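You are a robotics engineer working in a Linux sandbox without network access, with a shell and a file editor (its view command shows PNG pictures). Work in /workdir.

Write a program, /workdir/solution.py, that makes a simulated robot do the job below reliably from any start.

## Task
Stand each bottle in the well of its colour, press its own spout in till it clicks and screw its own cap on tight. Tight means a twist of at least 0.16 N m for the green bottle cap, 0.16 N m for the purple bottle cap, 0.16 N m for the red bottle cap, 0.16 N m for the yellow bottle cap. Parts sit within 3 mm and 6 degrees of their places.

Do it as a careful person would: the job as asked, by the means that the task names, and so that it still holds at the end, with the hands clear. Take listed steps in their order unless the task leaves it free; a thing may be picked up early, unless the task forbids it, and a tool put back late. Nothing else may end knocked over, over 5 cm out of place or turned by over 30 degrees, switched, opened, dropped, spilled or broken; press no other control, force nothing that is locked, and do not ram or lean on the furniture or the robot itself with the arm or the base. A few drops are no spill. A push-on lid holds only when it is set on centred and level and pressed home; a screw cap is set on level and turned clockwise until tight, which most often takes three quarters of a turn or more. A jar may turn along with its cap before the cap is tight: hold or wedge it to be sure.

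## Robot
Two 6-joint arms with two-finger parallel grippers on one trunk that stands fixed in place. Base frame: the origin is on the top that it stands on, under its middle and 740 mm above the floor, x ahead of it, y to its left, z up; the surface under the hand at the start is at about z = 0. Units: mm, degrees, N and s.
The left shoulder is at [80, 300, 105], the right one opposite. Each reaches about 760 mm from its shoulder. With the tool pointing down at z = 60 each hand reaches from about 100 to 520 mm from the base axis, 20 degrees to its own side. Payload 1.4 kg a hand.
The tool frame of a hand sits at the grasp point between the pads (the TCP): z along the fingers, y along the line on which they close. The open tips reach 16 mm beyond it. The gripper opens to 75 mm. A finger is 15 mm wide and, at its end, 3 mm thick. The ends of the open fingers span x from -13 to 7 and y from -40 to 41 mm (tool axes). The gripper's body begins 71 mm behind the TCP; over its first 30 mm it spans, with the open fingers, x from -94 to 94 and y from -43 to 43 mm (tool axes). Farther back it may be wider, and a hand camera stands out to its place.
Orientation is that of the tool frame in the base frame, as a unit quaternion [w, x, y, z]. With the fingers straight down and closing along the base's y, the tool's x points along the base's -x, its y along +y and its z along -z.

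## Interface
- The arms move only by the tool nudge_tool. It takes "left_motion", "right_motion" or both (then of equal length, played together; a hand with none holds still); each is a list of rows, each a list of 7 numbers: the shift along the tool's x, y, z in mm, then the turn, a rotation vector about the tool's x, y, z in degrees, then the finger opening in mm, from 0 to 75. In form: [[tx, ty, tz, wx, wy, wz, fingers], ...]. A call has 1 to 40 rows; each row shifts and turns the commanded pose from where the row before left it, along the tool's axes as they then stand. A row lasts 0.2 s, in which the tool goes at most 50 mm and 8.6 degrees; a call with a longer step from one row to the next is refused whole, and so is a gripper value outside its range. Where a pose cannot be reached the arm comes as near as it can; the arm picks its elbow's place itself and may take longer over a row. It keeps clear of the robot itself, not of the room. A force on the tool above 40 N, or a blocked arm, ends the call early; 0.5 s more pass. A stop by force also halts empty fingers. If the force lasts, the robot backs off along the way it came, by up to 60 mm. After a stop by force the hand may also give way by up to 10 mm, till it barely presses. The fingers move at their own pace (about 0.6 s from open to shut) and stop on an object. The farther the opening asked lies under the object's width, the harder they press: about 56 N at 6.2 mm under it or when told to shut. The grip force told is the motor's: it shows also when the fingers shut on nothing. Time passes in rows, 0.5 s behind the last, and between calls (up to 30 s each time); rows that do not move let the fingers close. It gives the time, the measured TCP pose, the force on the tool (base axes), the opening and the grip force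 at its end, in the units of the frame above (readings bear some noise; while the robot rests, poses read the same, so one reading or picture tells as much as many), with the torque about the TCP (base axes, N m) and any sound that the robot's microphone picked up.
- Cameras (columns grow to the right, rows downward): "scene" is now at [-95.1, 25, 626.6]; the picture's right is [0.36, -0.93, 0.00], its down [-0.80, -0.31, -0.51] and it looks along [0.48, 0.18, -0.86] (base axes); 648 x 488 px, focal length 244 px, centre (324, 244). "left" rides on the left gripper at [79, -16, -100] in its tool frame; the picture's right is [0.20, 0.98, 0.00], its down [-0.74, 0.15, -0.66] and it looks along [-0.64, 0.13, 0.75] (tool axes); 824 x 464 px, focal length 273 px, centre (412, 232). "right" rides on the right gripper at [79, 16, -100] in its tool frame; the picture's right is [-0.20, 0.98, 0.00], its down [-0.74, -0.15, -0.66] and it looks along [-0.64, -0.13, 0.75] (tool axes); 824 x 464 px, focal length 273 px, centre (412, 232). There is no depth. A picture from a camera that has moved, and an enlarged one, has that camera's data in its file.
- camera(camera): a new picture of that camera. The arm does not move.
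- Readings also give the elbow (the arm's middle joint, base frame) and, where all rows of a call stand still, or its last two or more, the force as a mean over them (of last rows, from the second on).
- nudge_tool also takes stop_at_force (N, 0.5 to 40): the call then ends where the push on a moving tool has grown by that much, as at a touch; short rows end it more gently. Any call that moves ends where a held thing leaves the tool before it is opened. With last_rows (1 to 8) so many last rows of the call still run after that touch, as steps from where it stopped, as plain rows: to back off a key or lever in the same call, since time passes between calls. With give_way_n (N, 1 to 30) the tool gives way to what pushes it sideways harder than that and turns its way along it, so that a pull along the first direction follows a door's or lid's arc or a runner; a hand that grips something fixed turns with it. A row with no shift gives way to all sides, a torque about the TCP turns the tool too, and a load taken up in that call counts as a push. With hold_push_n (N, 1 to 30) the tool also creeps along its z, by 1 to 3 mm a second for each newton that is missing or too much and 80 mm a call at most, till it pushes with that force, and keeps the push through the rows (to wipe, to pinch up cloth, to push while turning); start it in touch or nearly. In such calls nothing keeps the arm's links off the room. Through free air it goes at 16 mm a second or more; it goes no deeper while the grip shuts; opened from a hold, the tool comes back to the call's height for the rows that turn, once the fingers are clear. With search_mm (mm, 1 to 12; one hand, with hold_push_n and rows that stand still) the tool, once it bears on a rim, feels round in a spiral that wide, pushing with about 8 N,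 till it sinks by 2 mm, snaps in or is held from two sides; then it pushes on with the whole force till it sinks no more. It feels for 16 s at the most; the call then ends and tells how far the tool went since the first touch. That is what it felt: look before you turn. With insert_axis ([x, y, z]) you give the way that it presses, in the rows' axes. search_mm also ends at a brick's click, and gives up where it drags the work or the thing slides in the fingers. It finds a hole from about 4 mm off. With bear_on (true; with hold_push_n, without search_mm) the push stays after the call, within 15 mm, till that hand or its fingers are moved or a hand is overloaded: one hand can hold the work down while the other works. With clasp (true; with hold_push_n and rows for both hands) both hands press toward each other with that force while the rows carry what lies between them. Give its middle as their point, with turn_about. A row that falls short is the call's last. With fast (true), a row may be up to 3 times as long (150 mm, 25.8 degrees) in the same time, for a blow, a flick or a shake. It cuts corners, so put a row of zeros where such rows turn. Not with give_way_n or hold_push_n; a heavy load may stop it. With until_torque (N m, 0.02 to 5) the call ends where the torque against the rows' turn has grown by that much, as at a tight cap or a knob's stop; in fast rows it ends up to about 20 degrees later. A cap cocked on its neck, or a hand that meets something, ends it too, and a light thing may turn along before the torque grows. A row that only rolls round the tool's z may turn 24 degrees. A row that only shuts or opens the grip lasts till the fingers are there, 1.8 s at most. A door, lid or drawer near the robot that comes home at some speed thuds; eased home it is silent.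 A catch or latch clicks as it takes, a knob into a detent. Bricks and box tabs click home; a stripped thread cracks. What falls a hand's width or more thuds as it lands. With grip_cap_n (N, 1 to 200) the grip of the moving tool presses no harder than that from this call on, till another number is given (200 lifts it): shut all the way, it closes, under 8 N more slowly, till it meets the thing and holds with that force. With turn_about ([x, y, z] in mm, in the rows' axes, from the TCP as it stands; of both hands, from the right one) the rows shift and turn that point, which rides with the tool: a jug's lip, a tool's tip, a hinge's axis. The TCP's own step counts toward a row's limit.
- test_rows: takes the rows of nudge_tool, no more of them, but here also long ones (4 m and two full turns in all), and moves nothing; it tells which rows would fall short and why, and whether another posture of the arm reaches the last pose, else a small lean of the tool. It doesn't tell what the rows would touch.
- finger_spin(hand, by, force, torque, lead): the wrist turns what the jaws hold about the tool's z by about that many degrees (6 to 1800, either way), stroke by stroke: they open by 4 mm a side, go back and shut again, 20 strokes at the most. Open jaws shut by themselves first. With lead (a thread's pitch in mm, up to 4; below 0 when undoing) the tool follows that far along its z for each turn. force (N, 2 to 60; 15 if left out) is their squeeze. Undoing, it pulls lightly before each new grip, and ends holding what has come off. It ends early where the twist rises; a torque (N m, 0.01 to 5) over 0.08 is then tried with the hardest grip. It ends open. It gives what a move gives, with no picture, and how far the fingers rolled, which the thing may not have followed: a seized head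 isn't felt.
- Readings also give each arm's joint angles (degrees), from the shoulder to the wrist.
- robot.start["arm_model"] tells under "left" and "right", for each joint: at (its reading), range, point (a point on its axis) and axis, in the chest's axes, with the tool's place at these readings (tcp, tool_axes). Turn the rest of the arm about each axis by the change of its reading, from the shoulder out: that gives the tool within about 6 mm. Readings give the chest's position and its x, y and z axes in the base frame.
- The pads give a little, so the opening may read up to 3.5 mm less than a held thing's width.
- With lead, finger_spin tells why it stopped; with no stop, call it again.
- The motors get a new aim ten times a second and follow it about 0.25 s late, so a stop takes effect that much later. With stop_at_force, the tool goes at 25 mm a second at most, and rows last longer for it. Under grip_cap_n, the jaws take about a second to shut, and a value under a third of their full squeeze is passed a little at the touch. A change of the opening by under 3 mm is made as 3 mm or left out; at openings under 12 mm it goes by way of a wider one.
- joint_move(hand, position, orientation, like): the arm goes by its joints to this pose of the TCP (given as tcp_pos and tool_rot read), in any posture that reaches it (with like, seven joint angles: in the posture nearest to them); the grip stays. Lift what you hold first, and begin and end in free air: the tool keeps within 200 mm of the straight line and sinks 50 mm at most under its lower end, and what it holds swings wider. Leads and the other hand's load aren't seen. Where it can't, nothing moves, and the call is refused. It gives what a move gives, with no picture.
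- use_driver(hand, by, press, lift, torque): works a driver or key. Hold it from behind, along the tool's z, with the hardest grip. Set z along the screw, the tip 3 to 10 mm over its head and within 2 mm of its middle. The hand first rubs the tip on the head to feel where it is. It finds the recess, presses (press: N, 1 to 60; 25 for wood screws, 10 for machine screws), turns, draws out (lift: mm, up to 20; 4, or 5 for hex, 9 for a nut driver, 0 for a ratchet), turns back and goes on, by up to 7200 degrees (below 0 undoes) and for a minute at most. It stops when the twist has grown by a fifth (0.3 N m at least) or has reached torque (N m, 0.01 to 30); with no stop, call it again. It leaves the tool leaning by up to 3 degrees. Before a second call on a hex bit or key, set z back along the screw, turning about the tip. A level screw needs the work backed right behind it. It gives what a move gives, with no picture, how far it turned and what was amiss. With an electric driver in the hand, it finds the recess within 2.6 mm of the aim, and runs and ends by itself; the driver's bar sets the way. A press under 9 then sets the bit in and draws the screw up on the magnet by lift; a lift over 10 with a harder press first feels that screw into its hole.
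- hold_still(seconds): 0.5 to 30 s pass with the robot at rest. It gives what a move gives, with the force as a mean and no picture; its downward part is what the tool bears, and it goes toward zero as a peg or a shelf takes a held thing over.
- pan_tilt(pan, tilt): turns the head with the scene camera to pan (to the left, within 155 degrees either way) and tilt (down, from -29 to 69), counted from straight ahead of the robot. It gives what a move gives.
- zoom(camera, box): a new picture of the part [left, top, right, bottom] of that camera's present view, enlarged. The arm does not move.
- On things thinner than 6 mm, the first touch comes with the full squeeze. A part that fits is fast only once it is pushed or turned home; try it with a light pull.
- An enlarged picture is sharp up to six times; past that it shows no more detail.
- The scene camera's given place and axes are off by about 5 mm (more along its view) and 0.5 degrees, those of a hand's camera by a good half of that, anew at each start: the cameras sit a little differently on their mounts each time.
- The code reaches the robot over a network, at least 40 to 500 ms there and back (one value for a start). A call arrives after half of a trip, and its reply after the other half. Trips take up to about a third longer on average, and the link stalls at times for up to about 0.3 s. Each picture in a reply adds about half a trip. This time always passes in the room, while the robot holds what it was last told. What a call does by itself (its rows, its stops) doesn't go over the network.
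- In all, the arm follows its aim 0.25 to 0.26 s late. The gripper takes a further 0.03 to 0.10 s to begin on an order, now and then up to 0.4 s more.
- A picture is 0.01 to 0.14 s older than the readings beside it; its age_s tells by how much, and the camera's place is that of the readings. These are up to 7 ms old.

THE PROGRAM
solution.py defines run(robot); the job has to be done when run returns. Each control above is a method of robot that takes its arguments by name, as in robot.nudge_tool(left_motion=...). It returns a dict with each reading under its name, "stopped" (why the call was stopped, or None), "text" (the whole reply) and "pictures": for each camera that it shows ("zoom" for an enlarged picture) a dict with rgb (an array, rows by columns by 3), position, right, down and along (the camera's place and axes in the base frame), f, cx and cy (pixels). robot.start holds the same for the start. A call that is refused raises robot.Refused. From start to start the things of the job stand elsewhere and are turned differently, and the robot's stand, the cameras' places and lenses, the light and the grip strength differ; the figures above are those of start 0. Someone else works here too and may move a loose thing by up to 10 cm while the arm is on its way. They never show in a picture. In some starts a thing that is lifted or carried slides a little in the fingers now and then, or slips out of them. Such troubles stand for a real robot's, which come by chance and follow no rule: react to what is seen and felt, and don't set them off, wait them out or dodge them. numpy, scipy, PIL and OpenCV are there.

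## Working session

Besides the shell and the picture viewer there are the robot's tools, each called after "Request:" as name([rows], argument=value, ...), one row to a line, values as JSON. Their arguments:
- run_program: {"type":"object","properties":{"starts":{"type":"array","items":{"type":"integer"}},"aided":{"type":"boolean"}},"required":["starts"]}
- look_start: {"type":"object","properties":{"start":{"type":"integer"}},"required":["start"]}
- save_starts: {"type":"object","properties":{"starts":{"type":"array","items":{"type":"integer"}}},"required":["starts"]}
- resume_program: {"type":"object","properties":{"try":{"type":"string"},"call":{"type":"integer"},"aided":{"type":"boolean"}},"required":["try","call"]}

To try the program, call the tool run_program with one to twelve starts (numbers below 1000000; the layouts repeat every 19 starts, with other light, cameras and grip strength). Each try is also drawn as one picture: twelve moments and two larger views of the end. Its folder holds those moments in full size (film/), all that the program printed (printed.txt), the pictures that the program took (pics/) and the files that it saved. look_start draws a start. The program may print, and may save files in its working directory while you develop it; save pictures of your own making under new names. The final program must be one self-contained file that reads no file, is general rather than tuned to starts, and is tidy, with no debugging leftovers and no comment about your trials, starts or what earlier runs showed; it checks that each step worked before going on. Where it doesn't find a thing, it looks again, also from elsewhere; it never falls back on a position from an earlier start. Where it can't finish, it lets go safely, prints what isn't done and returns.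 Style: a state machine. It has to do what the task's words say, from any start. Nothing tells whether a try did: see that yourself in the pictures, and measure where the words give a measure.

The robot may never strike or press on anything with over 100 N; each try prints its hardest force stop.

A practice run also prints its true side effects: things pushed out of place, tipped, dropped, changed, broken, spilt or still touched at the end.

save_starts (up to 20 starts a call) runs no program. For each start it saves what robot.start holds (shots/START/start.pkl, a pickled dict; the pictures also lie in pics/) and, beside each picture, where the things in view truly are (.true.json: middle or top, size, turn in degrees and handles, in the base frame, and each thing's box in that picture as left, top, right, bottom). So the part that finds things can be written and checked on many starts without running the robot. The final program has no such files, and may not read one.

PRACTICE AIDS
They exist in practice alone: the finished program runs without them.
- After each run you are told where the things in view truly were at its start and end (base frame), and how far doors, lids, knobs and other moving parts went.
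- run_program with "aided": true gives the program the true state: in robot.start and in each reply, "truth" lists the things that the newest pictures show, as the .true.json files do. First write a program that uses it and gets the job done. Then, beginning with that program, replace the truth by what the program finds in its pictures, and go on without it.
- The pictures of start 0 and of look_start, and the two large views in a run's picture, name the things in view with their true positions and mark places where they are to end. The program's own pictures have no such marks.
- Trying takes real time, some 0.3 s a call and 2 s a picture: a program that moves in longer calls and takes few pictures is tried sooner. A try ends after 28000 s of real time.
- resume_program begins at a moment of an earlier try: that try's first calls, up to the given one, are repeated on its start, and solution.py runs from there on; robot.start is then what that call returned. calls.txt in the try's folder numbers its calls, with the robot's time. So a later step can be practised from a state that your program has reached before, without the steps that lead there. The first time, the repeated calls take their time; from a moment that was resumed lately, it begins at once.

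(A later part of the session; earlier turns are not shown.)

```bash
cd /workdir && cat src/30_vision.py src/40_world.py
```

```text
# ---------------------------------------------------------------- vision

EDGE_NOISE = 0.2                # of an outline, per stretch of EDGE_STRETCH
EDGE_STRETCH = 8.0
FIXED = np.full(6, 1e-3)        # spreads of a pose: three shifts, three turns
ON_TABLE = np.array([20, 20, 0.3, 1, 1, 20])
SEATED = np.array([0.7, 0.7, 0.2, 0.3, 0.3, 1.5])
LEVEL = np.array([20, 20, 1e-3, 1e-3, 1e-3, 20])


def white_of(rgb):
    """The colour cast of a picture, from its bright grey parts."""
    pixels = rgb[::3, ::3].reshape(-1, 3).astype(np.float32) + 1
    high, low = pixels.max(1), pixels.min(1)
    grey = (high > 0.75 * np.percentile(high, 90)) & (high - low < 0.25 * high) & (high < 250)
    if grey.sum() < 100:
        return np.ones(3)
    return np.median(pixels[grey] / pixels[grey].mean(1, keepdims=True), 0)


def camera_pose(picture):
    axes = np.column_stack([picture['right'], picture['down'], picture['along']])
    return make_pose(Rotation.from_matrix(axes), picture['position'])


def stitch(tiles):
    """Joins enlarged parts of one view into one picture."""
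    cx, cy = (max(tile[key] for tile in tiles) for key in ('cx', 'cy'))
    corners = [(round(cy - tile['cy']), round(cx - tile['cx'])) for tile in tiles]
    height, width = tiles[0]['rgb'].shape[:2]
    rgb = np.zeros((*(np.max(corners, 0) + (height, width)), 3), np.uint8)
    for (top, left), tile in zip(corners, tiles):
        rgb[top:top + height, left:left + width] = tile['rgb']
    return dict(tiles[0], rgb=rgb, cx=cx, cy=cy)


def sample(image, pixels, how=cv2.INTER_LINEAR):
    pixels = pixels.astype(np.float32)
    return cv2.remap(image, pixels[..., 0], pixels[..., 1], how, borderMode=cv2.BORDER_REPLICATE)


class View:
    """A picture with its camera's pose and a colour label for each pixel."""

    def __init__(self, picture, white, pose):
        self.pose, self.f = pose, picture['f']
        self.centre = np.array([picture['cx'], picture['cy']]) - 0.5
        self.size = np.array(picture['rgb'].shape[1::-1])
        self.rgb = cv2.GaussianBlur(picture['rgb'] / np.float32(white), (0, 0), 0.7)
        hue, saturation, value = cv2.split(cv2.cvtColor(self.rgb, cv2.COLOR_RGB2HSV))
        self.labels = np.where(value < 0.45 * np.percentile(value[::4, ::4], 80), DARK, PLAIN).astype(np.uint8)
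        for bits, low, high, least in ((WOOD, 18, 40, 0.27), (1, 85, 135, 0.27), (2, 250, 300, 0.18),
                                       (4, 340, 370, 0.22), (8, 35.5, 55, 0.45)):
            self.labels[((hue - low) % 360 < high - low) & (saturation > least)
                        & (saturation * value > 12)] = bits

    def project(self, points):
        """Pixels and depths of points."""
        local = apply(inv(self.pose), points)
        depth = np.maximum(local[..., 2], 1e-3)
        return self.centre + self.f * local[..., :2] / depth[..., None], depth

    def shows(self, pixels, border=0):
        return ((pixels >= border) & (pixels < self.size - 1 - border)).all(-1)

    def cast(self, pixels, height):
        """Where the rays through pixels come down to a height."""
        rays = np.insert((pixels - self.centre) / self.f, 2, 1, 1) @ self.pose[:3, :3].T
        length = (height - self.pose[2, 3]) / np.minimum(rays[:, 2], -1e-3)
        return self.pose[:3, 3] + length[:, None] * rays

    def wipe(self, labels, faces, pose, margin):
        """Takes the labels of some faces out, where these are in the picture."""
        for pieces, bits in faces:
            for piece in pieces:
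                pixels, depth = self.project(apply(pose, piece))
                if depth.max() > 10:
                    hull = cv2.convexHull(np.round(pixels[depth > 10]).astype(np.int32))
                    mask = np.zeros_like(labels)
                    cv2.fillConvexPoly(mask, hull, bits)
                    cv2.polylines(mask, [hull], True, bits, 1 + min(99, int(2 * margin * self.f / depth.mean())))
                    labels &= ~mask


def probe_counts(view, labels, thing, poses):
    """For each pose, how many probes fall on their labels, on bare background, and in sight at all."""
    table = thing.shape.probes
    wanted = np.where(table[:, 6] > 0, table[:, 6], thing.bits).astype(np.uint8)
    pixels, _ = view.project(apply(poses, table[:, :3]))
    eye = apply(inv(poses), view.pose[:3, 3])
    facing = (eye @ table[:, 3:6].T - (table[:, :3] * table[:, 3:6]).sum(1)) / norm(eye)[:, None]
    weights = np.where(table[:, 3:6].any(1), np.maximum(facing - 0.1, 0), 1)
    seen = sample(labels, pixels, cv2.INTER_NEAREST) * view.shows(pixels)
    met = seen & wanted > 0
    return (weights * met).sum(-1), (weights * (~met & (seen == PLAIN))).sum(-1), weights.sum(-1) + 1e-6


def probe_shares(view, labels, thing, pose):
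    (met,), (bare,), (total,) = probe_counts(view, labels, thing, pose[None])
    return met / total, bare / total


def likely_poses(view, labels, thing, rest, pixels, tries, least):
    """Slides and turns the thing, resting as given, to the few places that suit this patch best."""
    table = thing.shape.probes
    anchors = table[table[:, 6] < PLAIN, :3]
    yaw = RNG.uniform(0, 360, tries)
    anchor = apply(turn(Z, yaw) @ rest, RNG.choice(anchors, (tries, 1)))[:, 0]
    places = np.column_stack([(view.cast(RNG.choice(pixels, tries), anchor[:, 2]) - anchor)[:, :2], yaw])

    def poses(places):
        return shift(places[:, 0], places[:, 1]) @ turn(Z, places[:, 2]) @ rest

    def score(places):
        met, bare, total = probe_counts(view, labels, thing, poses(places))
        return (met - bare / 2) / (np.percentile(total, 90) + 1e-6)

    size = np.ptp(anchors, axis=0).max()
    scores = score(places)
    sector = (yaw // 45).astype(int)
    places = places[[np.where(sector == i, scores, -9).argmax() for i in range(8)]]
    for scale in (1, 0.7, 0.5, 0.35, 0.25):
        steps = RNG.normal(size=(len(places), 60, 3)) * [size**0.5, size**0.5, 110 / size**0.5] * scale * 0.7
        steps[:, 0] = 0
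        tried = places[:, None] + steps
        scores = score(tried.reshape(-1, 3)).reshape(len(places), -1)
        places = tried[np.arange(len(places)), scores.argmax(1)]
    scores = scores.max(1)
    return [poses(places)[i] for i in np.argsort(-scores)[:4] if scores[i] > max(least, scores.max() - 0.15)]


def likely_step(view, things, covariance):
    """The step of the camera, within its doubt, that brings the things' probes onto their labels."""
    root, best = np.linalg.cholesky(covariance), np.zeros(6)
    for scale in (1.3, 0.6, 0.4, 0.25, 0.15):
        tried = best + scale * RNG.normal(size=(800, 6))
        moves = inv(nudged(np.eye(4), tried @ root.T, view.pose[:3, 3]))
        costs = 0.15 * norm(tried)**2
        for thing in things:
            met, bare, _ = probe_counts(view, view.labels, thing, moves @ thing.pose)
            costs += (bare - met) * (0.3 if thing.colour else 1)
        best = tried[np.argsort(costs)[:6]].mean(0)
    return root @ best


def blobs(view, labels, bits, least_area):
    """The pixels of each patch of these labels that is large enough, in mm^2 on the table."""
    count, index, stats, middles = cv2.connectedComponentsWithStats((labels & bits > 0).astype(np.uint8))
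    spots = view.cast(np.nan_to_num(middles), 15)
    area = stats[:, 4] * (view.project(spots)[1] / view.f)**2
    for i in 1 + np.flatnonzero(((area > least_area) & (stats[:, 4] > 20) & (norm(spots) < 1200))[1:]):
        left, top, width, height = stats[i, :4]
        yield np.argwhere(index[top:top + height, left:left + width] == i)[:, ::-1] + [left, top]


def covered(view, thing, pose, pixels):
    """The share of these pixels that the thing would cover."""
    mask = np.full_like(view.labels, thing.bits)
    view.wipe(mask, thing.faces, pose, 1)
    return (mask[pixels[:, 1], pixels[:, 0]] == 0).mean()


def outline(view, pieces, blinds=()):
    """Points on the outline of convex pieces, with the outward direction in the picture."""
    hulls = []
    for piece in [*pieces, *blinds]:
        pixels, depth = view.project(piece)
        if depth.min() > 10:
            order = cv2.convexHull(pixels.astype(np.float32), returnPoints=False).ravel()
            sides = np.roll(pixels[order], -1, 0) - pixels[order]
            hulls.append((piece[order], pixels[order], sides[:, ::-1] * [1, -1] / (norm(sides)[:, None] + 1e-9)))
    points, normals = [np.zeros((0, 3))], [np.zeros((0, 2))]
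    for corners, _, outward in hulls[:max(0, len(hulls) - len(blinds))]:
        sides = np.roll(corners, -1, 0) - corners
        ends = np.cumsum(norm(sides))
        along = np.arange(0.5, ends[-1], 1.0)
        i = np.searchsorted(ends, along)
        on = corners[i] + sides[i] * (1 - (ends[i] - along) / norm(sides)[i])[:, None]
        pixels = view.project(on)[0]
        free = view.shows(pixels, 4)
        for other, other_pixels, other_outward in hulls:
            if other is not corners:
                free &= ((pixels + outward[i]) @ other_outward.T - (other_pixels * other_outward).sum(1)).max(1) > 0.5
        points.append(on[free])
        normals.append(outward[i][free])
    return np.vstack(points), np.vstack(normals)


def find_edges(view, bits, pixels, normals, reach):
    """How far out along each normal the labels end, in pixels; NaN where no clear edge is near."""
    rows = np.arange(len(pixels))
    steps = np.arange(-np.ceil(reach) - 2, np.ceil(reach) + 3)
    labels = sample(view.labels, pixels[:, None] + steps[:, None] * normals[:, None], cv2.INTER_NEAREST)
    inside = labels & bits > 0
    ends = inside[:, :-3] & inside[:, 1:-2] & ~inside[:, 2:-1] & ~inside[:, 3:] & (labels[:, 3:] > 0)
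    nearest = np.where(ends, np.abs(steps[1:-2] + 0.5), np.inf).argmin(1)
    coarse = steps[nearest + 1] + 0.5
    fine = np.arange(-3.5, 3.6, 0.5)
    line = pixels[:, None] + (coarse[:, None] + fine)[..., None] * normals[:, None]
    colours = sum(sample(view.rgb, line + aside * normals[:, None, ::-1] * [1, -1]) for aside in (-1, 0, 1))
    slope = norm(colours[:, 2:] - colours[:, :-2])
    peak = slope[:, 1:-1].argmax(1) + 1
    before, top, after = (slope[rows, peak + i] for i in (-1, 0, 1))
    vertex = np.clip(0.5 * (before - after) / np.minimum(before - 2 * top + after, -1e-6), -1, 1)
    return np.where(ends[rows, nearest], coarse + fine[peak + 1] + 0.5 * vertex, np.nan)


def outline_misses(view, thing, pose, reach):
    """Outline points, the way outward at each, the gap to the edge, and whether nothing hides it."""
    found = [np.zeros((0, 8))]
    for pieces, bits in thing.faces:
        points, normals = outline(view, [apply(pose, piece) for piece in pieces],
                                  [apply(pose, piece) for piece in thing.blinds])
        if len(points):
            pixels, depth = view.project(points)
            gaps = find_edges(view, bits, pixels, normals, 1 + reach * view.f / np.median(depth))
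            lean = -(normals * (pixels - view.centre)).sum(1) / view.f
            ways = np.column_stack([normals, lean]) @ view.pose[:3, :3].T
            within = sample(view.labels, (pixels - 2 * normals)[None], cv2.INTER_NEAREST)[0]
            found.append(np.column_stack([points, ways, gaps * depth / view.f, within & (bits | PLAIN) > 0]))
    found = np.vstack(found)
    return found[:, :3], found[:, 3:6], found[:, 6], found[:, 7]


class Fit:
    """Moves a camera and things, each within its spread, till outlines lie on the picture's edges.

    `poses` and `agreement` (the share of the outline that was met) follow the order of
    `guesses`, which are (thing, pose, spread); `step` and `covariance` are the camera's.
    """

    def __init__(self, view, guesses, camera_covariance=np.diag(FIXED**2), reaches=(5, 3, 2, 1, 1),
                 first=np.zeros(6)):
        start = view.pose
        self.poses = [pose for _, pose, _ in guesses]
        pivots = [start[:3, 3]] + [apply(pose, thing.shape.middle) for thing, pose, _ in guesses]
        prior = np.diag(np.concatenate([np.zeros(6)] + [spread**-2.0 for _, _, spread in guesses]))
        prior[:6, :6] = inv(camera_covariance)
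        steps = np.append(first, np.zeros(len(prior) - 6))
        view.pose = nudged(start, first, pivots[0])
        for reach in reaches:
            rows, gaps, self.agreement = [np.zeros((0, len(prior)))], [[]], []
            for i, (thing, _, _) in enumerate(guesses, 1):
                points, ways, gap, in_sight = outline_misses(view, thing, self.poses[i - 1], reach)
                row = np.zeros((len(gap), len(prior)))
                for k, sign in ((0, -1), (i, 1)):
                    lever = points - pivots[k] - steps[6 * k:6 * k + 3]
                    row[:, 6 * k:6 * k + 6] = sign * np.hstack([ways, np.radians(np.cross(lever, ways))])
                slack = 0.5 + 0.5 * view.project(pivots[i])[1] / view.f
                self.agreement.append(np.nansum(np.exp(-0.5 * (gap / slack)**2)) / max((0.5 + 0.5 * in_sight).sum(), 50))
                rows.append(row[np.isfinite(gap)])
                gaps.append(gap[np.isfinite(gap)])
            rows, gaps, change = np.vstack(rows), np.concatenate(gaps), np.zeros(len(prior))
            for tolerance in reach * np.array([1, 0.5, 0.3, 0.3]):
                weights = 1 / (1 + ((gaps - rows @ change) / tolerance)**2)**2
                weights /= EDGE_STRETCH * max(EDGE_NOISE, reach / 8)**2
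                information = prior + rows.T @ (weights[:, None] * rows)
                change = np.linalg.solve(information, rows.T @ (weights * gaps) - prior @ steps)
            steps += change
            view.pose, *self.poses = (nudged(pose, step, pivot) for pose, step, pivot in zip(
                [start] + [pose for _, pose, _ in guesses], steps.reshape(-1, 6), pivots))
        self.step, self.covariance = steps[:6], inv(information)[:6, :6]
        self.camera, view.pose = view.pose, start


def rib_contrast(view, cap, pose):
    """Above 0 if the cap's ribs are at the end that this pose takes for the open one."""
    eye = apply(inv(pose), view.pose[:3, 3])
    angle = np.arctan2(eye[1], eye[0]) + np.radians(np.arange(-51, 52, 1.5))
    roughness = []
    for heights in (np.arange(3, 19), np.arange(26, 42)):
        points = np.column_stack([np.tile(16 * np.cos(angle), 16), np.tile(16 * np.sin(angle), 16),
                                  np.repeat(heights, len(angle))])
        pixels = view.project(apply(pose, points))[0].reshape(16, -1, 2)
        own = (sample(view.labels, pixels, cv2.INTER_NEAREST) == cap.bits) & view.shows(pixels)
        lines = sample(view.rgb, pixels).sum(2).reshape(2, 8, -1).mean(1)
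        own = own.reshape(2, 8, -1).all(1)
        bends = np.abs(lines[:, :-8] - 2 * lines[:, 4:-4] + lines[:, 8:])[own[:, :-8] & own[:, 4:-4] & own[:, 8:]]
        if len(bends) < 30:
            return 0.0
        roughness.append(np.percentile(bends, 60) + 1)
    return np.log(roughness[0] / roughness[1])


def take_picture(robot, camera, pose, points=None, margin=0.0):
    """A camera's whole picture, or the part that shows the points with a margin, enlarged."""
    if points is None:
        return robot.camera(camera=camera)['pictures'][camera]
    whole = robot.start['pictures'][camera]
    size = np.array(whole['rgb'].shape[1::-1])
    local = apply(inv(pose), np.atleast_2d(points))
    depth = np.maximum(local[:, 2:], 30)
    low, high = (np.clip(size / 2 + whole['f'] * (local[:, :2] + way) / depth, 0, size) for way in (-margin, margin))
    low, high = low.min(0), high.max(0)
    half = size / 2 * np.clip(((high - low) / size).max(), 1 / 6, 1)
    middle = np.clip((low + high) / 2, half, size - half)
    return robot.zoom(camera=camera, box=[round(edge) for edge in (*(middle - half), *(middle + half))])['pictures']['zoom']


# ---------------------------------------------------------------- what is where

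def flipped(part, pose):
    """The same outline with the two ends changed over."""
    return pose @ shift(z=part.shape.height) @ turn(X, 180)


class World:
    def __init__(self):
        self.rack, self.board, self.leaflet = Thing('rack'), Thing('board'), Thing('leaflet')
        self.parts = {(kind, colour): Thing(kind, colour)
                      for kind in ('bottle', 'cap', 'spout') for colour in COLOURS}
        self.wells = {}

    def things(self):
        return [thing for thing in (self.rack, self.board, self.leaflet, *self.parts.values())
                if thing.pose is not None]

    def missing(self):
        return [thing for thing in (self.rack, self.leaflet, *self.parts.values()) if thing.pose is None]

    def of_kind(self, kind):
        return [self.parts[kind, colour] for colour in COLOURS]

    def seat(self, part):
        """The pose in which a part comes to rest at its place, before it is pressed or screwed."""
        bottle = self.parts['bottle', part.colour]
        base = bottle.pose if bottle.placed and part is not bottle else self.rack.pose @ self.wells[part.colour]
        return base @ shift(z=RESTS_AT[part.kind])

    def place(self, part, spin):
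        """Notes that a part has gone to its place."""
        part.pose, part.placed = self.seat(part) @ spin, True
        if part.kind == 'bottle':
            sunk = RACK_TOP - WELL_FLOOR + 1
            self.wells[part.colour] = self.wells[part.colour] @ spin
            part.faces = [([prism(18, 18, 2.4, sunk, 69.5)], part.bits)]
            part.blinds = [*part.blinds, prism(18.3, 18.3, 2.4, 0, sunk + 0.5)]

    def in_the_way(self, part):
        """Whether a loose part lies in this one's place."""
        seat = apply(self.seat(part), part.shape.middle)
        return any(other is not part and other.pose is not None and not other.placed
                   and norm((other.middle - seat)[:2]) < 35 for other in self.parts.values())

    def floor(self, point):
        """The height of what a thing at this point would rest on."""
        x, y, _ = np.abs(apply(inv(self.rack.pose), point))
        if x < 145 and y < 34:
            return WELL_FLOOR if y < 19 and np.abs(x - np.array(WELL_X)).min() < 19 else RACK_TOP
        if self.board.pose is not None and (np.abs(apply(inv(self.board.pose), point))[:2] < (100, 25)).all():
            return self.board.shape.height
        return 0.0

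    def find_fixtures(self, view):
        """Finds the rack with the colours of its wells, the leaflet and the spout board."""
        labels = view.labels.copy()
        for thing, bits, least in ((self.rack, WOOD | PAINT, 0.8), (self.leaflet, WOOD | PAINT, 0.7),
                                   (self.board, WOOD, 0.7)):
            patches = blobs(view, labels, bits, 1000) if thing.pose is None else ()
            found = [pose for pixels in patches
                     for pose in likely_poses(view, labels, thing, np.eye(4), pixels, 4000, least)]
            if found:
                thing.pose = max(found, key=lambda pose: probe_shares(view, labels, thing, pose)[0])
                if thing is not self.leaflet:
                    thing.pose = Fit(view, [(thing, thing.pose, LEVEL)], reaches=(8, 5, 3, 2, 1)).poses[0]
                if thing is self.rack:
                    self.read_tags(view)
            if thing.pose is not None:
                view.wipe(labels, thing.faces, thing.pose, 3)

    def read_tags(self, view):
        points = apply(self.rack.pose @ shift(WELL_X), grid(np.arange(-20, 21, 4), [26, 30], [RACK_TOP]))
        seen = sample(view.labels, view.project(points)[0], cv2.INTER_NEAREST)
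        order = max(permutations(COLOURS), key=lambda order: sum(
            (row == COLOURS[colour]).sum() for row, colour in zip(seen, order)))
        self.wells = {colour: shift(x, 0, WELL_FLOOR) for colour, x in zip(order, WELL_X)}
        self.rack.faces[1:] = [([TAG + [x, 0, 0]], COLOURS[colour]) for colour, x in zip(order, WELL_X)]

    def search(self, view, labels, part, pixels):
        """The best way in which the part could lie or stand to make this patch, with a mark."""
        best = 0.0, None
        usual, other = part.shape.lying, np.eye(4)
        if part.kind == 'bottle':
            usual, other = other, usual
        for height in (0.0, WELL_FLOOR, self.board.shape.height, RACK_TOP):
            if not any(self.floor(point) == height for point in view.cast(RNG.choice(pixels, 12), height + 16)):
                continue
            for rest, bonus in ((usual, 0.15), (other, 0.0)):
                for pose in likely_poses(view, labels, part, shift(z=height) @ rest, pixels, 1500, 0.3):
                    fit = Fit(view, [(part, pose, ON_TABLE)], reaches=(3, 2, 1, 1))
                    pose = fit.poses[0]
                    met, bare = probe_shares(view, labels, part, pose)
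                    explained = covered(view, part, pose, pixels)
                    mark = fit.agreement[0] + (met + explained) / 2 - bare + (bonus if height == 0 else 0)
                    if (met > 0.4 and bare < 0.25 and explained > 0.55 and fit.agreement[0] > 0.25
                            and self.floor(apply(pose, part.shape.middle)) == height and mark > best[0]):
                        best = mark, pose
        return best

    def update(self, view, doubted=()):
        """Finds the loose parts again: first where they were, else anywhere in the picture."""
        labels = view.labels.copy()
        view.wipe(labels, self.rack.faces, self.rack.pose, 2)
        lost = []
        for part in self.parts.values():
            if part.held is not None:
                continue
            if part.pose is None or part in doubted or not (part.placed or self.confirm(view, part)):
                lost.append(part)
            else:
                view.wipe(labels, part.faces, part.pose, 2)
        for part in lost:
            unexplained = labels.copy()
            if self.leaflet.pose is not None:
                view.wipe(unexplained, self.leaflet.faces, self.leaflet.pose, 3)
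            found = [self.search(view, labels, part, pixels)
                     for pixels in blobs(view, unexplained, part.bits, part.shape.radius * part.shape.height / 4)]
            mark, pose = max(found, key=lambda hit: hit[0], default=(0, None))
            if mark > 0.9:
                self.record(view, part, pose)
                view.wipe(labels, part.faces, pose, 2)
            elif part.pose is not None and probe_shares(view, view.labels, part, part.pose)[1] > 0.6:
                part.pose = None

    def sight(self, view, doubt, rack_spread=FIXED, keep=True):
        """Fits the camera, within its doubt, together with all that is in plain sight."""
        guesses = []
        for thing in self.things():
            if thing is self.rack:
                guesses.append((thing, thing.pose, rack_spread))
            elif thing.placed and thing.kind == 'bottle':
                guesses.append((thing, self.seat(thing), SEATED))
            elif thing.held is None and not thing.placed and thing is not self.leaflet:
                if probe_shares(view, view.labels, thing, thing.pose)[0] > 0.2:
                    guesses.append((thing, thing.pose, ON_TABLE))
        fit = Fit(view, guesses, doubt, (3, 2, 1))
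        guesses = [guess for guess, agreement in zip(guesses, fit.agreement)
                   if agreement > (0.5 if guess[2] is ON_TABLE else 0.2)]
        fit = Fit(view, guesses, doubt, (3, 2, 1, 0.6), fit.step)
        for (thing, _, _), pose in zip(guesses if keep else (), fit.poses):
            for part in self.parts.values():
                if thing.placed and part.placed and part.colour == thing.colour and part is not thing:
                    part.pose = pose @ inv(thing.pose) @ part.pose
            thing.pose = pose
        return fit

    def confirm(self, view, part):
        """Whether the picture shows the part where it was, or hides that place."""
        fit = Fit(view, [(part, part.pose, ON_TABLE)], reaches=(5, 3, 2, 1))
        if fit.agreement[0] > 0.6 and probe_shares(view, view.labels, part, fit.poses[0])[0] > 0.85:
            self.record(view, part, fit.poses[0])
            return True
        return probe_shares(view, view.labels, part, part.pose)[1] < 0.25

    def record(self, view, part, pose):
        """Notes a part's pose; which end of a cap is open rests on all the pictures of it."""
        if part.kind == 'cap':
            agrees = 0
            if part.pose is not None and norm(part.middle - apply(pose, part.shape.middle)) < 20:
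                agrees = np.round(part.pose[:3, 2] @ pose[:3, 2])
            evidence = rib_contrast(view, part, pose) + agrees * min(part.evidence, 0.6)
            pose, part.evidence = (pose if evidence >= 0 else flipped(part, pose)), abs(evidence)
        part.pose = pose
```

```bash
cd /workdir && cat src/50_arm.py
```

```text
# ---------------------------------------------------------------- an arm

LOWEST = np.array([-140, -30, -71, -86.5, -80, -115])           # joint limits, with some reserve
HIGHEST = np.array([140, 112, 80, 86.5, 80, 115])
STIFFNESS = np.array([80, 80, 80, 10, 10, 10])                  # of the joints, N m / rad
PARKED = np.array([58, -20, 12, 82, 0, 0])
OPEN = 75.0
MOUNT_DOUBT = np.diag([4, 4, 4, 0.3, 0.3, 0.3])**2

# How far an arm may truly be from its readings: its stand, its joints' zeros, its hand, three
# sags under its own weight, and what changes from one posture to the next.
ERROR_SPREAD = np.array([12, 12, 4, 0.6, 0.6, 1, 0.5, 1, 1, 3, 3, 3, 3, 3, 3, 1, 1, 1, 0.3, 0.7, 0.4,
                         0.5, 0.5, 0.5, 0.12, 0.12, 0.12])
STAND, ZEROS, HAND, SAG, PASSING = (slice(*ends) for ends in ((0, 6), (6, 12), (12, 18), (18, 21), (21, 27)))


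def finger_pieces(width, back=-4.0):
    """The two fingers as convex pieces in the tool's frame, from their tips to z = back."""
    thick, edge = 2.7 + 0.168 * (16 - back), -4.3 - 0.907 * (16 - back)
    corners = np.array([[7, 0, 15.1], [6.1, 0, 16], [6.1, 2.7, 16], [7, 2.7, 15.1], [-4.3, 0, 16], [-4.3, 2.7, 16],
                        [7, 0, back], [7, thick, back], [edge, 0, back], [edge, thick - 1, back]])
    return [(corners + [0, width / 2, 0]) * [1, side, 1] for side in (1, -1)]


class Arm:
    """Moves one arm, and learns from its camera where its hand truly is."""

    def __init__(self, robot, side):
        self.robot, self.side = robot, side
        self.sign = 1 if side == 'left' else -1
        self.base = shift(60, 300 * self.sign, 105)
        self.note(robot.start)
        self.aim = self.reading                                 # the commanded pose
        self.aim_known = True
        self.bias = np.zeros(6)                                 # what the joints' aims must lead by
        self.opening = OPEN
        picture = robot.start['pictures'][side]
        self.mount = self.given_mount = inv(self.reading) @ camera_pose(picture)
        self.white = white_of(picture['rgb'])
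        self.errors, self.covariance = np.zeros(len(ERROR_SPREAD)), np.diag(ERROR_SPREAD**2)
        self.mount_known = self.calibrated = False

    def note(self, reply):
        rotation = Rotation.from_quat(np.roll(reply[self.side + '_tool_rot'], -1))
        self.reply, self.reading = reply, make_pose(rotation, reply[self.side + '_tcp_pos'])

    @property
    def q(self):
        return solve_chain(inv(self.base) @ self.reading)

    @property
    def pose(self):
        return self.tool(self.q)

    @property
    def width(self):
        return self.reply[self.side + '_grip_width']

    @property
    def parked(self):
        return np.abs(self.q[1:] - PARKED[1:]).max() < 5

    def joint_errors(self, q, errors):
        shoulder, pitch, yaw = np.radians([q[..., 1], q[..., 1:4].sum(-1), q[..., 4]])
        sag = np.zeros_like(q)
        sag[..., [1, 3, 4]] = np.stack([np.sin(shoulder), np.cos(pitch) * np.cos(yaw), np.sin(pitch) * np.sin(yaw)], -1)
        return errors[ZEROS] + sag * np.insert(errors[SAG], [0, 1, 3], 0)

    def frames(self, q, errors=None):
        """The true frames of upper arm, forearm, wrist and tool at these joint readings."""
        errors = self.errors if errors is None else errors
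        *links, tool = self.base @ twist(errors[STAND]) @ np.array(chain(q + self.joint_errors(q, errors)))
        return *links, tool @ twist(errors[HAND] + errors[PASSING])

    def tool(self, q, errors=None):
        return self.frames(q, errors)[3]

    def solids(self):
        upper, fore, _, tool = self.frames(self.q)
        return [solid(60, 60, 0, 320, 60, upper), solid(165, 45, -40, 105, 0, fore @ shift(125)),
                solid(105, 65, -270, 18, 0, tool @ shift(-5))]

    def joints(self, pose):
        """The joint readings at which the tool truly has this pose."""
        stand, hand = self.base @ twist(self.errors[STAND]), twist(self.errors[HAND] + self.errors[PASSING])
        q = solve_chain(inv(stand) @ pose @ inv(hand))
        return q - self.joint_errors(q - self.joint_errors(q, self.errors), self.errors)

    def camera_doubt(self, q):
        """How the camera's pose depends on the arm's errors, and its covariance."""
        poses = np.array([self.tool(q, self.errors + step) @ self.mount
                          for step in np.vstack([0 * self.errors, 0.01 * np.eye(len(self.errors))])])
        slope = untwist(poses[1:] @ inv(poses[0]))
        slope[:, :3] = poses[1:, :3, 3] - poses[0, :3, 3]
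        slope = slope.T / 0.01
        return slope, slope @ self.covariance @ slope.T

    def forget_posture(self):
        self.errors[PASSING] = self.covariance[PASSING] = self.covariance[:, PASSING] = 0
        drift = 0.0002 * ERROR_SPREAD**2
        drift[PASSING] = ERROR_SPREAD[PASSING]**2
        self.covariance += np.diag(drift)

    def learn(self, fit):
        """Takes in where a picture showed the camera to be (a Kalman update)."""
        slope, doubt = self.camera_doubt(self.q)
        gain = self.covariance @ slope.T @ inv(doubt)
        self.errors += gain @ fit.step
        self.covariance -= gain @ (doubt - fit.covariance) @ gain.T

    def find_mount(self):
        """Finds how the camera sits on the hand from the fingertips' outline, if that is clear."""
        fingers = Thing('fingers')
        fingers.faces = [(finger_pieces(self.width, -25), DARK)]
        picture = take_picture(self.robot, self.side, self.mount, np.vstack(finger_pieces(self.width, 6)), 7)
        view = View(picture, self.white, self.mount)
        fits = [Fit(view, [(fingers, np.eye(4), FIXED)], MOUNT_DOUBT, (4, 3, 2, 1, 0.5, 0.5), first)
                for first in np.vstack([np.zeros(6), 4 * np.eye(6)[:3], -4 * np.eye(6)[:3]])]
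        best = max(fits, key=lambda fit: fit.agreement[0])
        if best.agreement[0] > 0.6:
            self.mount, self.mount_known = best.camera, True

    def view(self, points=None, margin=0.0):
        """A picture from the hand, enlarged to the given points and a margin round them."""
        picture = take_picture(self.robot, self.side, self.pose @ self.mount, points, margin)
        self.reading = camera_pose(picture) @ inv(self.given_mount)
        view = View(picture, self.white, self.pose @ self.mount)
        view.wipe(view.labels, [(finger_pieces(self.width, -50), DARK | PLAIN)], self.pose, 1)
        return view

    def command(self, path, openings=None, **options):
        """Sends joint aims, one to a row. Says whether all rows were played."""
        poses = self.base @ chain(path)[3]
        openings = np.broadcast_to(self.opening if openings is None else openings, len(poses))
        self.opening, self.heard = float(openings[-1]), ''
        steps = untwist(inv(np.concatenate([[self.aim], poses[:-1]])) @ poses)
        rows = np.column_stack([steps, openings]).tolist()
        for first in range(0, len(rows), 40):
            self.note(self.robot.nudge_tool(**{self.side + '_motion': rows[first:first + 40]}, **options))
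            self.heard += self.reply.get('heard') or ''
            if self.reply['stopped'] or any('out of reach' in key for key in self.reply):
                self.aim, self.aim_known = self.reading, False
                return False
        self.aim = poses[-1]
        return True

    def rows_through(self, corners, pace=25.0):
        """Joint aims from the present one through the corners, at most `pace` mm apart."""
        rows = [solve_chain(inv(self.base) @ self.aim)]
        for corner in corners:
            poses = chain(np.linspace(rows[-1], corner, 9))[3]
            steps = untwist(inv(poses[:-1]) @ poses[1:])
            count = 8 * max(norm(steps[:, :3]).max() / pace, norm(steps[:, 3:]).max() / 7.5)
            count = max(count, np.abs(corner - rows[-1]).max() / 7.5, 1)
            rows += list(np.linspace(rows[-1], corner, int(np.ceil(count)) + 1)[1:])
        return np.array(rows[1:])

    def move(self, corners, pace=25.0):
        if not np.isfinite(corners).all():
            raise Trouble('a pose is out of reach')
        if not self.command(self.rows_through(list(corners) + [corners[-1]], pace)):
            raise Trouble(f'the {self.side} arm was stopped: {self.reply["stopped"]}')

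    def follow(self, path):
        """Travels along a planned way, resting a moment at each corner."""
        self.bias = np.zeros(6)
        self.move(np.repeat(path, 2, 0))
        if not self.aim_known:
            goal = self.base @ chain(path[-1])[3]
            self.note(self.robot.joint_move(
                hand=self.side, position=goal[:3, 3].tolist(),
                orientation=np.roll(Rotation.from_matrix(goal[:3, :3]).as_quat(), 1).tolist()))
            self.aim, self.aim_known = goal, True

    def slide(self, goal, pace=8.0):
        """Moves the tool along a straight line."""
        start = self.pose
        step = untwist(inv(start) @ goal)
        if norm(step[:3]) > 90 or norm(step[3:]) > 20:
            raise Trouble(f'the {self.side} hand is not where it should be')
        shares = np.linspace(0, 1, int(norm(step[:3]) / pace) + 2)[1:]
        self.move(self.joints(np.array([start @ twist(share * step) for share in shares])) + self.bias, 2 * pace)

    def settle(self, goal, tolerance, tries=8):
        """Works the tool onto a pose against the joints' friction."""
        for _ in range(tries):
            miss = untwist(inv(self.pose) @ goal)
            if norm(miss[:3]) < tolerance and norm(miss[3:]) < 0.7:
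                break
            self.bias = np.clip(self.bias + 0.6 * (self.joints(goal) - self.q), -2.5, 2.5)
            self.move([self.joints(goal) + self.bias])

    def lead_for(self, q, force):
        """How far the joints' aims must lead for the tool to push with this force."""
        moved = self.tool(q + 0.01 * np.eye(6))[:, :3, 3] - self.tool(q)[:3, 3]
        return np.degrees(np.asarray(force) @ (moved.T / np.radians(0.01) / 1000) / STIFFNESS)

    def relax(self):
        """Takes the aim back to where the hand is, so that it doesn't jump when it lets go."""
        self.bias = np.zeros(6)
        self.move([self.q])

    def grip(self, opening, **options):
        if abs(opening - self.opening) > 2.9 or options:
            self.command([solve_chain(inv(self.base) @ self.aim)] * 3, opening, **options)
```

```bash
cd /workdir && cat src/60_planner.py
```

```text
# ---------------------------------------------------------------- planning

FAR = 40.0                      # clearances are not told apart beyond this
TRAVEL_GAP, WORK_GAP = 14.0, 2.5
JOINT_TRAVEL = np.array([6, 5, 4, 3, 2.5, 1.2])                 # rough mm for each degree


def hand_spheres(sign, opening):
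    """Spheres (x, y, z, radius) that cover a hand, in the tool's frame."""
    spheres = []
    for z in (14.6, 10, 4, -4, -14, -26, -40, -56):
        radius = np.interp(z, (-56, -15, 16), (13, 5, 1.3))
        edge = -4.3 - 0.907 * (16 - z) if z > -50 else -98
        spheres += [[x, side * (opening / 2 + radius), z, radius] for side in (1, -1)
                    for x in np.linspace(edge + 1.3 * radius, 7 - radius, 3 + (z < -20))]
    spheres += [[x, y, -76, 14] for x in (-84, -58, -32, -5) for y in (-38, 0, 38)]
    spheres += [[x, -sign * y, -107, 12] for x, y in ((10, 6), (35, 10), (60, 14))]
    camera = shift(87, -sign * 17, -109) @ turn(Z, -11.5 * sign) @ turn(Y, -41)
    spheres += [[*corner, 8] for corner in apply(camera, grid(*[[-7, 7]] * 3))]
    return np.array(spheres + [[-44, 0, -108, 36], [-44, 0, -160, 40]])


LINK_SPHERES = (np.array([[0, 0, 130, 45], [0, 0, 200, 50], [0, 0, 264, 62]]),
                np.array([[60, 0, 55, 42], [125, 0, 60, 38], [185, 0, 60, 38]]),
                np.array([[0, 0, 0, 45], [74, 0, 50, 40]]))


def robot_solids(other):
    solids = [solid(58, 58, 0, 50, 58), solid(32, 32, 0, 700, 32), *other.solids()]
    for y in (300, -300):
        solids += [solid(42, 105, 0, 22, 0, shift(60, y)), solid(60, 60, 0, 140, 60, shift(65, y))]
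    return solids


def skin(shape):
    """Points all over a part, as spheres without size."""
    points = [apply(at, prism(half[0], half[1], corner, -half[2] * share, half[2] * share)[3::6])
              for at, half, corner in shape.solids for share in ((1, 0.33) if half[2] > 15 else (1,))]
    return np.insert(np.vstack(points), 3, 0, 1)


class Space:
    """The room that one arm has to move in, with a part in its hand or not."""

    def __init__(self, world, arm, other, changes=None, load=None):
        """`changes` gives other poses for some things, or None to leave them out."""
        self.arm, self.load = arm, load
        self.solids = robot_solids(other)
        for thing in world.things():
            pose = (changes or {}).get(thing, thing.pose)
            if pose is not None and thing.held is None:
                self.solids += [(pose @ at, half, corner) for at, half, corner in thing.shape.solids]
        if world.leaflet.pose is not None and world.rack.pose is not None:
            wall = apply(inv(world.rack.pose) @ world.leaflet.pose, [0, 195, 0])[1]
            self.solids.append(solid(2000, 200, 0, 2000, 0, world.rack.pose @ shift(y=wall + 200 * np.sign(wall))))

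    def distances(self, centres, radii):
        """From each sphere to the nearest solid."""
        points, radii = centres.reshape(-1, 3), np.broadcast_to(radii, centres.shape[:-1]).ravel()
        gaps = np.full(len(points), FAR)
        low, high = (points - radii[:, None] - FAR).T.copy(), (points + radii[:, None] + FAR).T.copy()
        for at, half, corner in self.solids:
            extent = np.abs(at[:3, :3]) @ half
            near = np.flatnonzero(low[Z] < at[Z, 3] + extent[Z])
            for axis in (X, Y):
                near = near[(low[axis, near] < at[axis, 3] + extent[axis]) & (high[axis, near] > at[axis, 3] - extent[axis])]
            if len(near):
                over = np.abs((points[near] - at[:3, 3]) @ at[:3, :3]) - half
                flat = over[:, :2] + corner
                aside = norm(np.maximum(flat, 0)) + np.minimum(flat.max(1), 0) - corner
                gap = np.hypot(np.maximum(aside, 0), np.maximum(over[:, 2], 0)) + np.minimum(np.maximum(aside, over[:, 2]), 0)
                gaps[near] = np.minimum(gaps[near], gap - radii[near])
        return gaps.reshape(centres.shape[:-1])

    def clearances(self, q, opening):
        """For each posture, the gap to the things and the robot itself, and the gap to the table."""
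        frames = self.arm.frames(q)
        hand = hand_spheres(self.arm.sign, opening)
        if self.load is not None:
            points = skin(self.load.shape)
            hand = np.vstack([hand, np.column_stack([apply(self.load.held, points[:, :3]), points[:, 3]])])
        spheres = (*LINK_SPHERES, hand)
        centres = np.concatenate([apply(frame, group[:, :3]) for frame, group in zip(frames, spheres)], 1)
        radii = np.vstack(spheres)[:, 3]
        beside = apply(inv(frames[0]) @ frames[3], hand[:, :3])
        beside[..., Z] -= np.clip(beside[..., Z], 0, 264)
        own = (norm(beside) - hand[:, 3] - 45).min(1)
        return np.minimum(self.distances(centres, radii).min(1), own), (centres[..., Z] - radii).min(1)

    def gaps(self, q, opening):
        """For each posture, the least gap; far below 0 where it isn't allowed at all."""
        gaps = np.full(len(q), -99.0)
        allowed = joint_reserve(q) > -1
        if self.load is not None and self.load.kind == 'bottle' and self.load.upright:
            allowed[allowed] = tilt(self.arm.tool(q[allowed]) @ self.load.held) < 16
        if allowed.any():
            gaps[allowed] = np.minimum(*self.clearances(q[allowed], opening))
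        return gaps

    def route(self, goal, opening, gap=TRAVEL_GAP):
        """Joint-space corners of a free way to the goal, or None. Near its ends the gap may be less."""
        ends = np.array([np.clip(self.arm.q, LOWEST, HIGHEST), goal])
        end_gaps, end_places = self.gaps(ends, opening), self.arm.tool(ends)[:, :3, 3]
        if end_gaps[1] < 0:
            return None

        def free(q):
            away = norm(self.arm.tool(q)[:, None, :3, 3] - end_places)
            return self.gaps(q, opening) >= np.minimum(gap, (end_gaps - 1 + 0.15 * away).min(1))

        def joined(a, b):
            return free(np.linspace(a, b, int(norm((b - a) * JOINT_TRAVEL) / 10) + 3)).all()

        if joined(*ends):
            return ends[1:]
        for count in (60, 150, 300):
            shares = np.clip(RNG.uniform(-0.3, 1.3, (12 * count, 1)), 0, 1)
            spread = RNG.uniform(0.1, 1, shares.shape) * [14, 18, 22, 28, 22, 30] * (count / 60)**0.4
            nodes = ends[0] + shares * (ends[1] - ends[0]) + spread * (RNG.normal(size=spread.shape) - [0, 0.4, 0, 0, 0, 0])
            nodes = np.vstack([ends, nodes[free(nodes)][:count]])
            lengths = norm((nodes[:, None] - nodes) * JOINT_TRAVEL) + 25
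            checked = set()
            for _ in range(2 * count):
                distance, before = dijkstra(lengths, indices=0, return_predecessors=True)
                if np.isinf(distance[1]):
                    break
                way = [1]
                while way[0]:
                    way.insert(0, before[way[0]])
                for a, b in zip(way, way[1:]):
                    if (a, b) not in checked and not joined(nodes[a], nodes[b]):
                        lengths[a, b] = lengths[b, a] = np.inf
                        break
                    checked.add((a, b))
                else:
                    return nodes[way[1:]]
        return None


def joint_reserve(q):
    return np.nan_to_num(np.minimum(q - LOWEST, HIGHEST - q).min(-1), nan=-99)


class Hold:
    """A way to hold a part: the tool's pose in the part's frame, at each spin that comes to the same."""

    def __init__(self, width, tool, spins, cost=0.0):
        self.width, self.spins, self.cost = width, spins, cost
        self.tools = turn(Z, spins) @ tool


def pinch(height, depth, lean, across=1.0):
    """The fingers close on a part's axis at a height, `depth` along them. A lean above 0 puts the camera low."""
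    return shift(z=height) @ turn(Y, 180 - lean) @ shift(-across, 0, -depth)


def end_pinches(length, depth):
    return [shift(z=length / 2) @ turn(X, way) @ shift(-1, 0, -depth) for way in (90, -90)]


ANY_SPIN, SQUARE_SPINS = np.arange(0, 360, 15), np.arange(0, 360, 90)
FLAT_LEANS = np.array([-155, -150, -145, -140, -130, 130, 140, 145, 150, 155])

# Holds with which a part can be fitted, and further ones that serve only to lay it elsewhere.
HOLDS = {
    'bottle': [Hold(36, pinch(57, 0, lean, -2), SQUARE_SPINS, abs(lean - 25) / 30) for lean in range(-90, 91, 10)]
    + [Hold(23, turn(Z, spin) @ pinch(81, 9, lean), SQUARE_SPINS, 3 + abs(lean - 30) / 40)
       for lean in range(10, 91, 10) for spin in range(0, 90, 15)],
    'spout': [Hold(20.4, pinch(15.5, 10, lean), ANY_SPIN, abs(lean - 65) / 25 if lean > -10 else 2.5 + abs(lean + 55) / 20)
              for lean in range(-120, 121, 10)],
    'cap': [Hold(32, pinch(30, 5, lean), ANY_SPIN, abs(lean - 60) / 30 if lean > -10 else 1.5 + abs(lean + 55) / 30)
            for lean in range(-120, 121, 10)]}
SPARE_HOLDS = {
    'bottle': [Hold(23, turn(Z, spin) @ pinch(82, 14, lean), SQUARE_SPINS, 6)
               for lean in range(72, 91, 3) for spin in range(0, 90, 5)],
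    'spout': [Hold(20.4, pinch(14.5, depth, lean), ANY_SPIN, depth / 4)
              for lean in (*FLAT_LEANS, *(FLAT_LEANS + 180)) for depth in (11, 15)]
    + [Hold(10, pinch(21.5, 15, lean), ANY_SPIN, 4) for lean in range(-30, 31, 15)]
    + [Hold(13.5, pinch(4, 12, lean), ANY_SPIN, 5) for lean in range(-150, 151, 15) if abs(lean) > 50]
    + [Hold(32, tool, ANY_SPIN, 5) for depth in (10, 14) for tool in end_pinches(32, depth)],
    'cap': [Hold(32, pinch(height, 11, lean), ANY_SPIN, 3) for lean in (*FLAT_LEANS, *(FLAT_LEANS + 180))
            for height in (7, 22, 37)]
    + [Hold(44, turn(Z, spin) @ tool, ANY_SPIN, 3 + depth / 6)
       for depth in (5, 12, 18) for tool in end_pinches(44, depth) for spin in (0, 5, 10)]}
PRESS_HOLDS = [Hold(0, pinch(18.8, 16, lean, 3), ANY_SPIN, abs(lean - 10) / 5) for lean in range(5, 36, 5)]
SCREW_HOLDS = [Hold(32, pinch(28, 4, lean), ANY_SPIN, abs(lean - 15) / 10) for lean in range(10, 41, 5)]
RISES = np.array([0, 8, 20, 35])
SKEWS = np.array([0, -12, 12, -24, 24])                         # a part turns square as the fingers close


def raised(tools, rise, back):
    """The tool lifted, and by a share of that drawn back."""
    way = np.array([0, 0, 1]) - back * tools[..., :3, Z] * [1, 1, 0]
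    return shift(*np.moveaxis(way * np.asarray(rise)[..., None], -1, 0)) @ tools


def hold_costs(space, poses, holds, rises=RISES, back=0.5, spares=(14, 7), most_roll=35):
    """What each hold costs at each spin, for a part at these poses, and the opening to come with."""
    tools = poses[..., None, None, :, :] @ np.array([hold.tools for hold in holds])
    roll = np.degrees(np.arcsin(np.minimum(np.abs(tools[..., Z, Y]), 1)))
    q = np.full(roll.shape + (len(rises), 6), np.nan)
    level = (roll < most_roll) & (tools[..., Z, Z] < 0.3)
    q[level] = space.arm.joints(raised(tools[level][:, None], rises, back))
    reserve = joint_reserve(q).min(-1)
    widths = np.array([[hold.width] for hold in holds]) + 0 * roll
    costs, openings = np.full(roll.shape, np.inf), np.zeros(roll.shape)
    for width in np.unique(widths):
        for spare in spares:
            rest = (widths == width) & (reserve > 0.5) & (costs > 3)
            if rest.any():
                gap, table = (gaps.reshape(-1, len(rises)).min(1)
                              for gaps in space.clearances(q[rest].reshape(-1, 6), width + spare))
                cost = np.where((gap > 0) & (table > 0.5), 12 / spare + 8 * np.exp(-np.abs(gap) / 4), np.inf)
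                openings[rest] = np.where(cost < costs[rest], width + spare, openings[rest])
                costs[rest] = np.minimum(cost, costs[rest])
    strain = np.nan_to_num((q[..., 0, 4] / 70)**2 + (q[..., 0, 5] / 130)**2)
    return costs + 3 * np.exp(-np.maximum(reserve, 0) / 4) + roll / 8 + strain, openings


def lookouts(space, points, gap, count=4000):
    """Free postures in which the hand's camera looks down on one of the points."""
    around = turn(Z, RNG.uniform(0, 360, count)) @ turn(X, RNG.uniform(128, 180, count)) @ turn(Z, RNG.uniform(0, 360, count))
    aside = turn(X, RNG.uniform(-28, -10, count)) @ turn(Y, RNG.uniform(-20, 20, count))
    cameras = shift(*RNG.choice(points, count).T) @ around @ shift(z=-RNG.uniform(150, 330, count)) @ aside
    q = space.arm.joints(cameras @ inv(space.arm.mount))
    q = q[joint_reserve(q) > 3]
    return q[space.gaps(q, OPEN) > gap]


class Move:
    """A part's way in one hand: how it is taken, and where it is set down."""

    def __init__(self, cost, part, arm, hold, tool, opening):
        self.cost, self.part, self.arm, self.hold, self.tool, self.opening = cost, part, arm, hold, tool, opening
        self.goal = None                                        # None stands for the part's own place


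def cheapest(moves):
    return min((move for move in moves if move and move.cost < np.inf), key=lambda move: move.cost, default=None)


class Planner:
    """Chooses what to move next, with which arm and hold."""

    def __init__(self, world, arms):
        self.world, self.arms = world, arms
        self.failed = []                                        # moves that did not work out

    def other(self, arm):
        return self.arms[1 - self.arms.index(arm)]

    def space(self, arm, changes=None, load=None):
        return Space(self.world, arm, self.other(arm), changes, load)

    def filled_rack(self):
        return {bottle: self.world.seat(bottle) for bottle in self.world.of_kind('bottle') if not bottle.placed}

    def picks(self, arm, part, holds, changes=None, skews=SKEWS[:1]):
        """The best way to take the part with each of the holds."""
        changes = changes or {}
        poses = shift(*part.middle) @ turn(Z, skews) @ shift(*-part.middle) @ part.pose
        costs, openings = hold_costs(self.space(arm, {**changes, part: None}), poses[:1], holds)
        if len(skews) > 1:
            more = hold_costs(self.space(arm, changes), poses[1:], holds, spares=(16, 24))
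            costs, openings = np.vstack([costs, more[0] + np.abs(skews[1:, None, None]) / 8]), np.vstack([openings, more[1]])
        tools = poses[:, None, None] @ np.array([hold.tools for hold in holds])
        for move in self.failed:
            if move.part is part and move.arm is arm:
                costs += 4 * (norm(tools - move.tool)[..., :3].max(-1) < 15) * (norm(tools[..., :3, Z] - move.tool[:3, Z]) < 0.3)
        moves = []
        for i, hold in enumerate(holds):
            skew, spin = np.unravel_index(costs[:, i].argmin(), costs[:, i].shape)
            moves.append(Move(costs[skew, i, spin] + hold.cost, part, arm, hold, tools[skew, i, spin], openings[skew, i, spin]))
        return moves

    def any_picks(self, part, changes=None, arms=None):
        """Ways to take the part at all, the best first."""
        moves = []
        for holds, skews in ((HOLDS[part.kind], SKEWS[:1]), (HOLDS[part.kind] + SPARE_HOLDS[part.kind], SKEWS)):
            if not moves or moves[0].cost > 6:
                moves = sorted((move for arm in arms or self.arms for move in self.picks(arm, part, holds, changes, skews)
                                if move.cost < np.inf), key=lambda move: move.cost)
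        return moves

    def seat_costs(self, arm, part, holds, changes=None):
        """What it costs to fit the part with each hold at each spin, and the opening to leave with."""
        rises = np.linspace(0, WAY_IN[part.kind] + 12, 5)
        return hold_costs(self.space(arm, {**(changes or {}), part: None}), self.world.seat(part), holds, rises, 0)

    def direct(self, part, arms=None):
        """The best move that brings the part straight to its place."""
        if self.world.in_the_way(part):
            return None
        holds, moves = HOLDS[part.kind], []
        for arm in arms or self.arms:
            seat_costs = self.seat_costs(arm, part, holds)[0].min(1)
            holds_left = [hold for hold, cost in zip(holds, seat_costs) if cost < np.inf]
            if holds_left:
                for move, cost in zip(self.picks(arm, part, holds_left, skews=SKEWS[:3]), seat_costs[seat_costs < np.inf]):
                    move.cost += cost + self.effort(arm)
                    moves.append(move)
        return cheapest(moves)

    def spots(self, part):
        """Free poses on the table to lay a part down in, each with the cost of fitting it from there."""
        rests = turn(Z, np.arange(0, 90, 15)) if part.kind == 'bottle' else np.vstack(
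            [turn(Z, np.arange(0, 360, 30)) @ part.shape.lying, [np.eye(4)] * 2])
        places = self.world.rack.pose @ shift(*RNG.uniform((-280, -200), (280, 200), (1200, 2)).T)
        changes = {part: None}
        room = self.space(self.arms[0], changes).distances(places[:, :3, 3] + [0, 0, 15], 45)
        poses = places[np.argsort(-np.minimum(room, 20), kind='stable')[:min(400, (room > 0).sum())]]
        poses = poses @ RNG.choice(rests, len(poses))
        changes = {**self.filled_rack(), part: None}
        costs = 25 + norm(poses[:, :2, 3] - self.world.rack.pose[:2, 3] / 2) / 30
        for arm in self.arms:
            holds = HOLDS[part.kind]
            seat_costs = self.seat_costs(arm, part, holds, changes)[0].min(1) + [hold.cost for hold in holds]
            best = [i for i in np.argsort(seat_costs)[:10] if seat_costs[i] < np.inf]
            if best:
                picks = hold_costs(self.space(arm, changes), poses, [holds[i] for i in best], spares=(14,), most_roll=10)[0]
                costs = np.minimum(costs, (picks.min(2) + seat_costs[best]).min(1) + 2 * (not arm.calibrated))
        return poses, costs + 2 * (part.kind == 'spout') * (tilt(poses) < 1)

    def best_spot(self, arm, part, hold, spots):
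        poses, costs = spots
        costs = costs + hold_costs(self.space(arm, {part: None}), poses, [hold], spares=(10,), most_roll=20)[0].min((1, 2))
        return costs.min(), poses[costs.argmin()]

    def staged(self, part, arms=None):
        """The best move that lays the part down where it is easier to take."""
        moves = self.any_picks(part, arms=arms)
        moves = moves[:6] + moves[6::max(1, len(moves) // 8)]
        spots = moves and self.spots(part)
        for move in moves:
            cost, move.goal = self.best_spot(move.arm, part, move.hold, spots)
            move.cost += cost + self.effort(move.arm)
        return cheapest(moves)

    def pressing(self, spout):
        """The best way to come down on a spout's flange from above."""
        moves = []
        for arm in self.arms:
            costs, _ = hold_costs(self.space(arm, {spout: None}), spout.pose, PRESS_HOLDS, RISES[:3], 0, (13,))
            for hold, row in zip(PRESS_HOLDS, costs):
                moves.append(Move(row.min() + hold.cost + self.effort(arm), spout, arm, hold,
                                  spout.pose @ hold.tools[row.argmin()], 13))
        return cheapest(moves)

    def screwing(self, cap):
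        """The best way to turn a cap in strokes; the move's tool is at the start of one."""
        moves = []
        for arm in self.arms:
            costs, _ = hold_costs(self.space(arm, {cap: None}), cap.pose, SCREW_HOLDS, np.array([-6, 8, 25]), 0, (12,))
            for steps in (2, 4, 6):
                worst = np.max([np.roll(costs, step, 1) for step in range(steps + 1)], 0)
                for hold, row in zip(SCREW_HOLDS, worst):
                    moves.append(Move(row.min() + hold.cost + self.effort(arm) + 12 / steps, cap, arm, hold,
                                      cap.pose @ hold.tools[row.argmin()], 44))
                    moves[-1].stroke = steps * ANY_SPIN[1]
        return cheapest(moves)

    def effort(self, arm):
        return 2 * (not arm.calibrated) + arm.parked

    def hemmed_in(self, part):
        """Whether the part will be much harder to take once the bottles stand in the rack."""
        later = cheapest(self.any_picks(part, self.filled_rack()))
        if later and later.cost < 7:
            return False
        now = cheapest(self.any_picks(part))
        return now and (not later or later.cost > now.cost + 2)

    def choose(self, parts):
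        """The next move toward fitting one of these parts, or None."""
        loose = [part for part in self.world.parts.values() if part.pose is not None and not part.placed]
        for part in loose if parts[0].kind == 'bottle' else ():
            if part.kind != 'bottle' and self.hemmed_in(part) and (move := self.staged(part)):
                return move
        move = cheapest(self.direct(part) for part in parts)
        if move and move.cost < 18:
            return move
        for part in parts:
            staged = None if self.world.in_the_way(part) else self.staged(part)
            if staged and (not move or part is move.part and staged.cost < move.cost):
                return staged
        for part in sorted(loose, key=lambda near: min(norm(near.middle - part.middle) for part in parts)):
            move = move or (part not in parts and self.staged(part))
        return move or None
```

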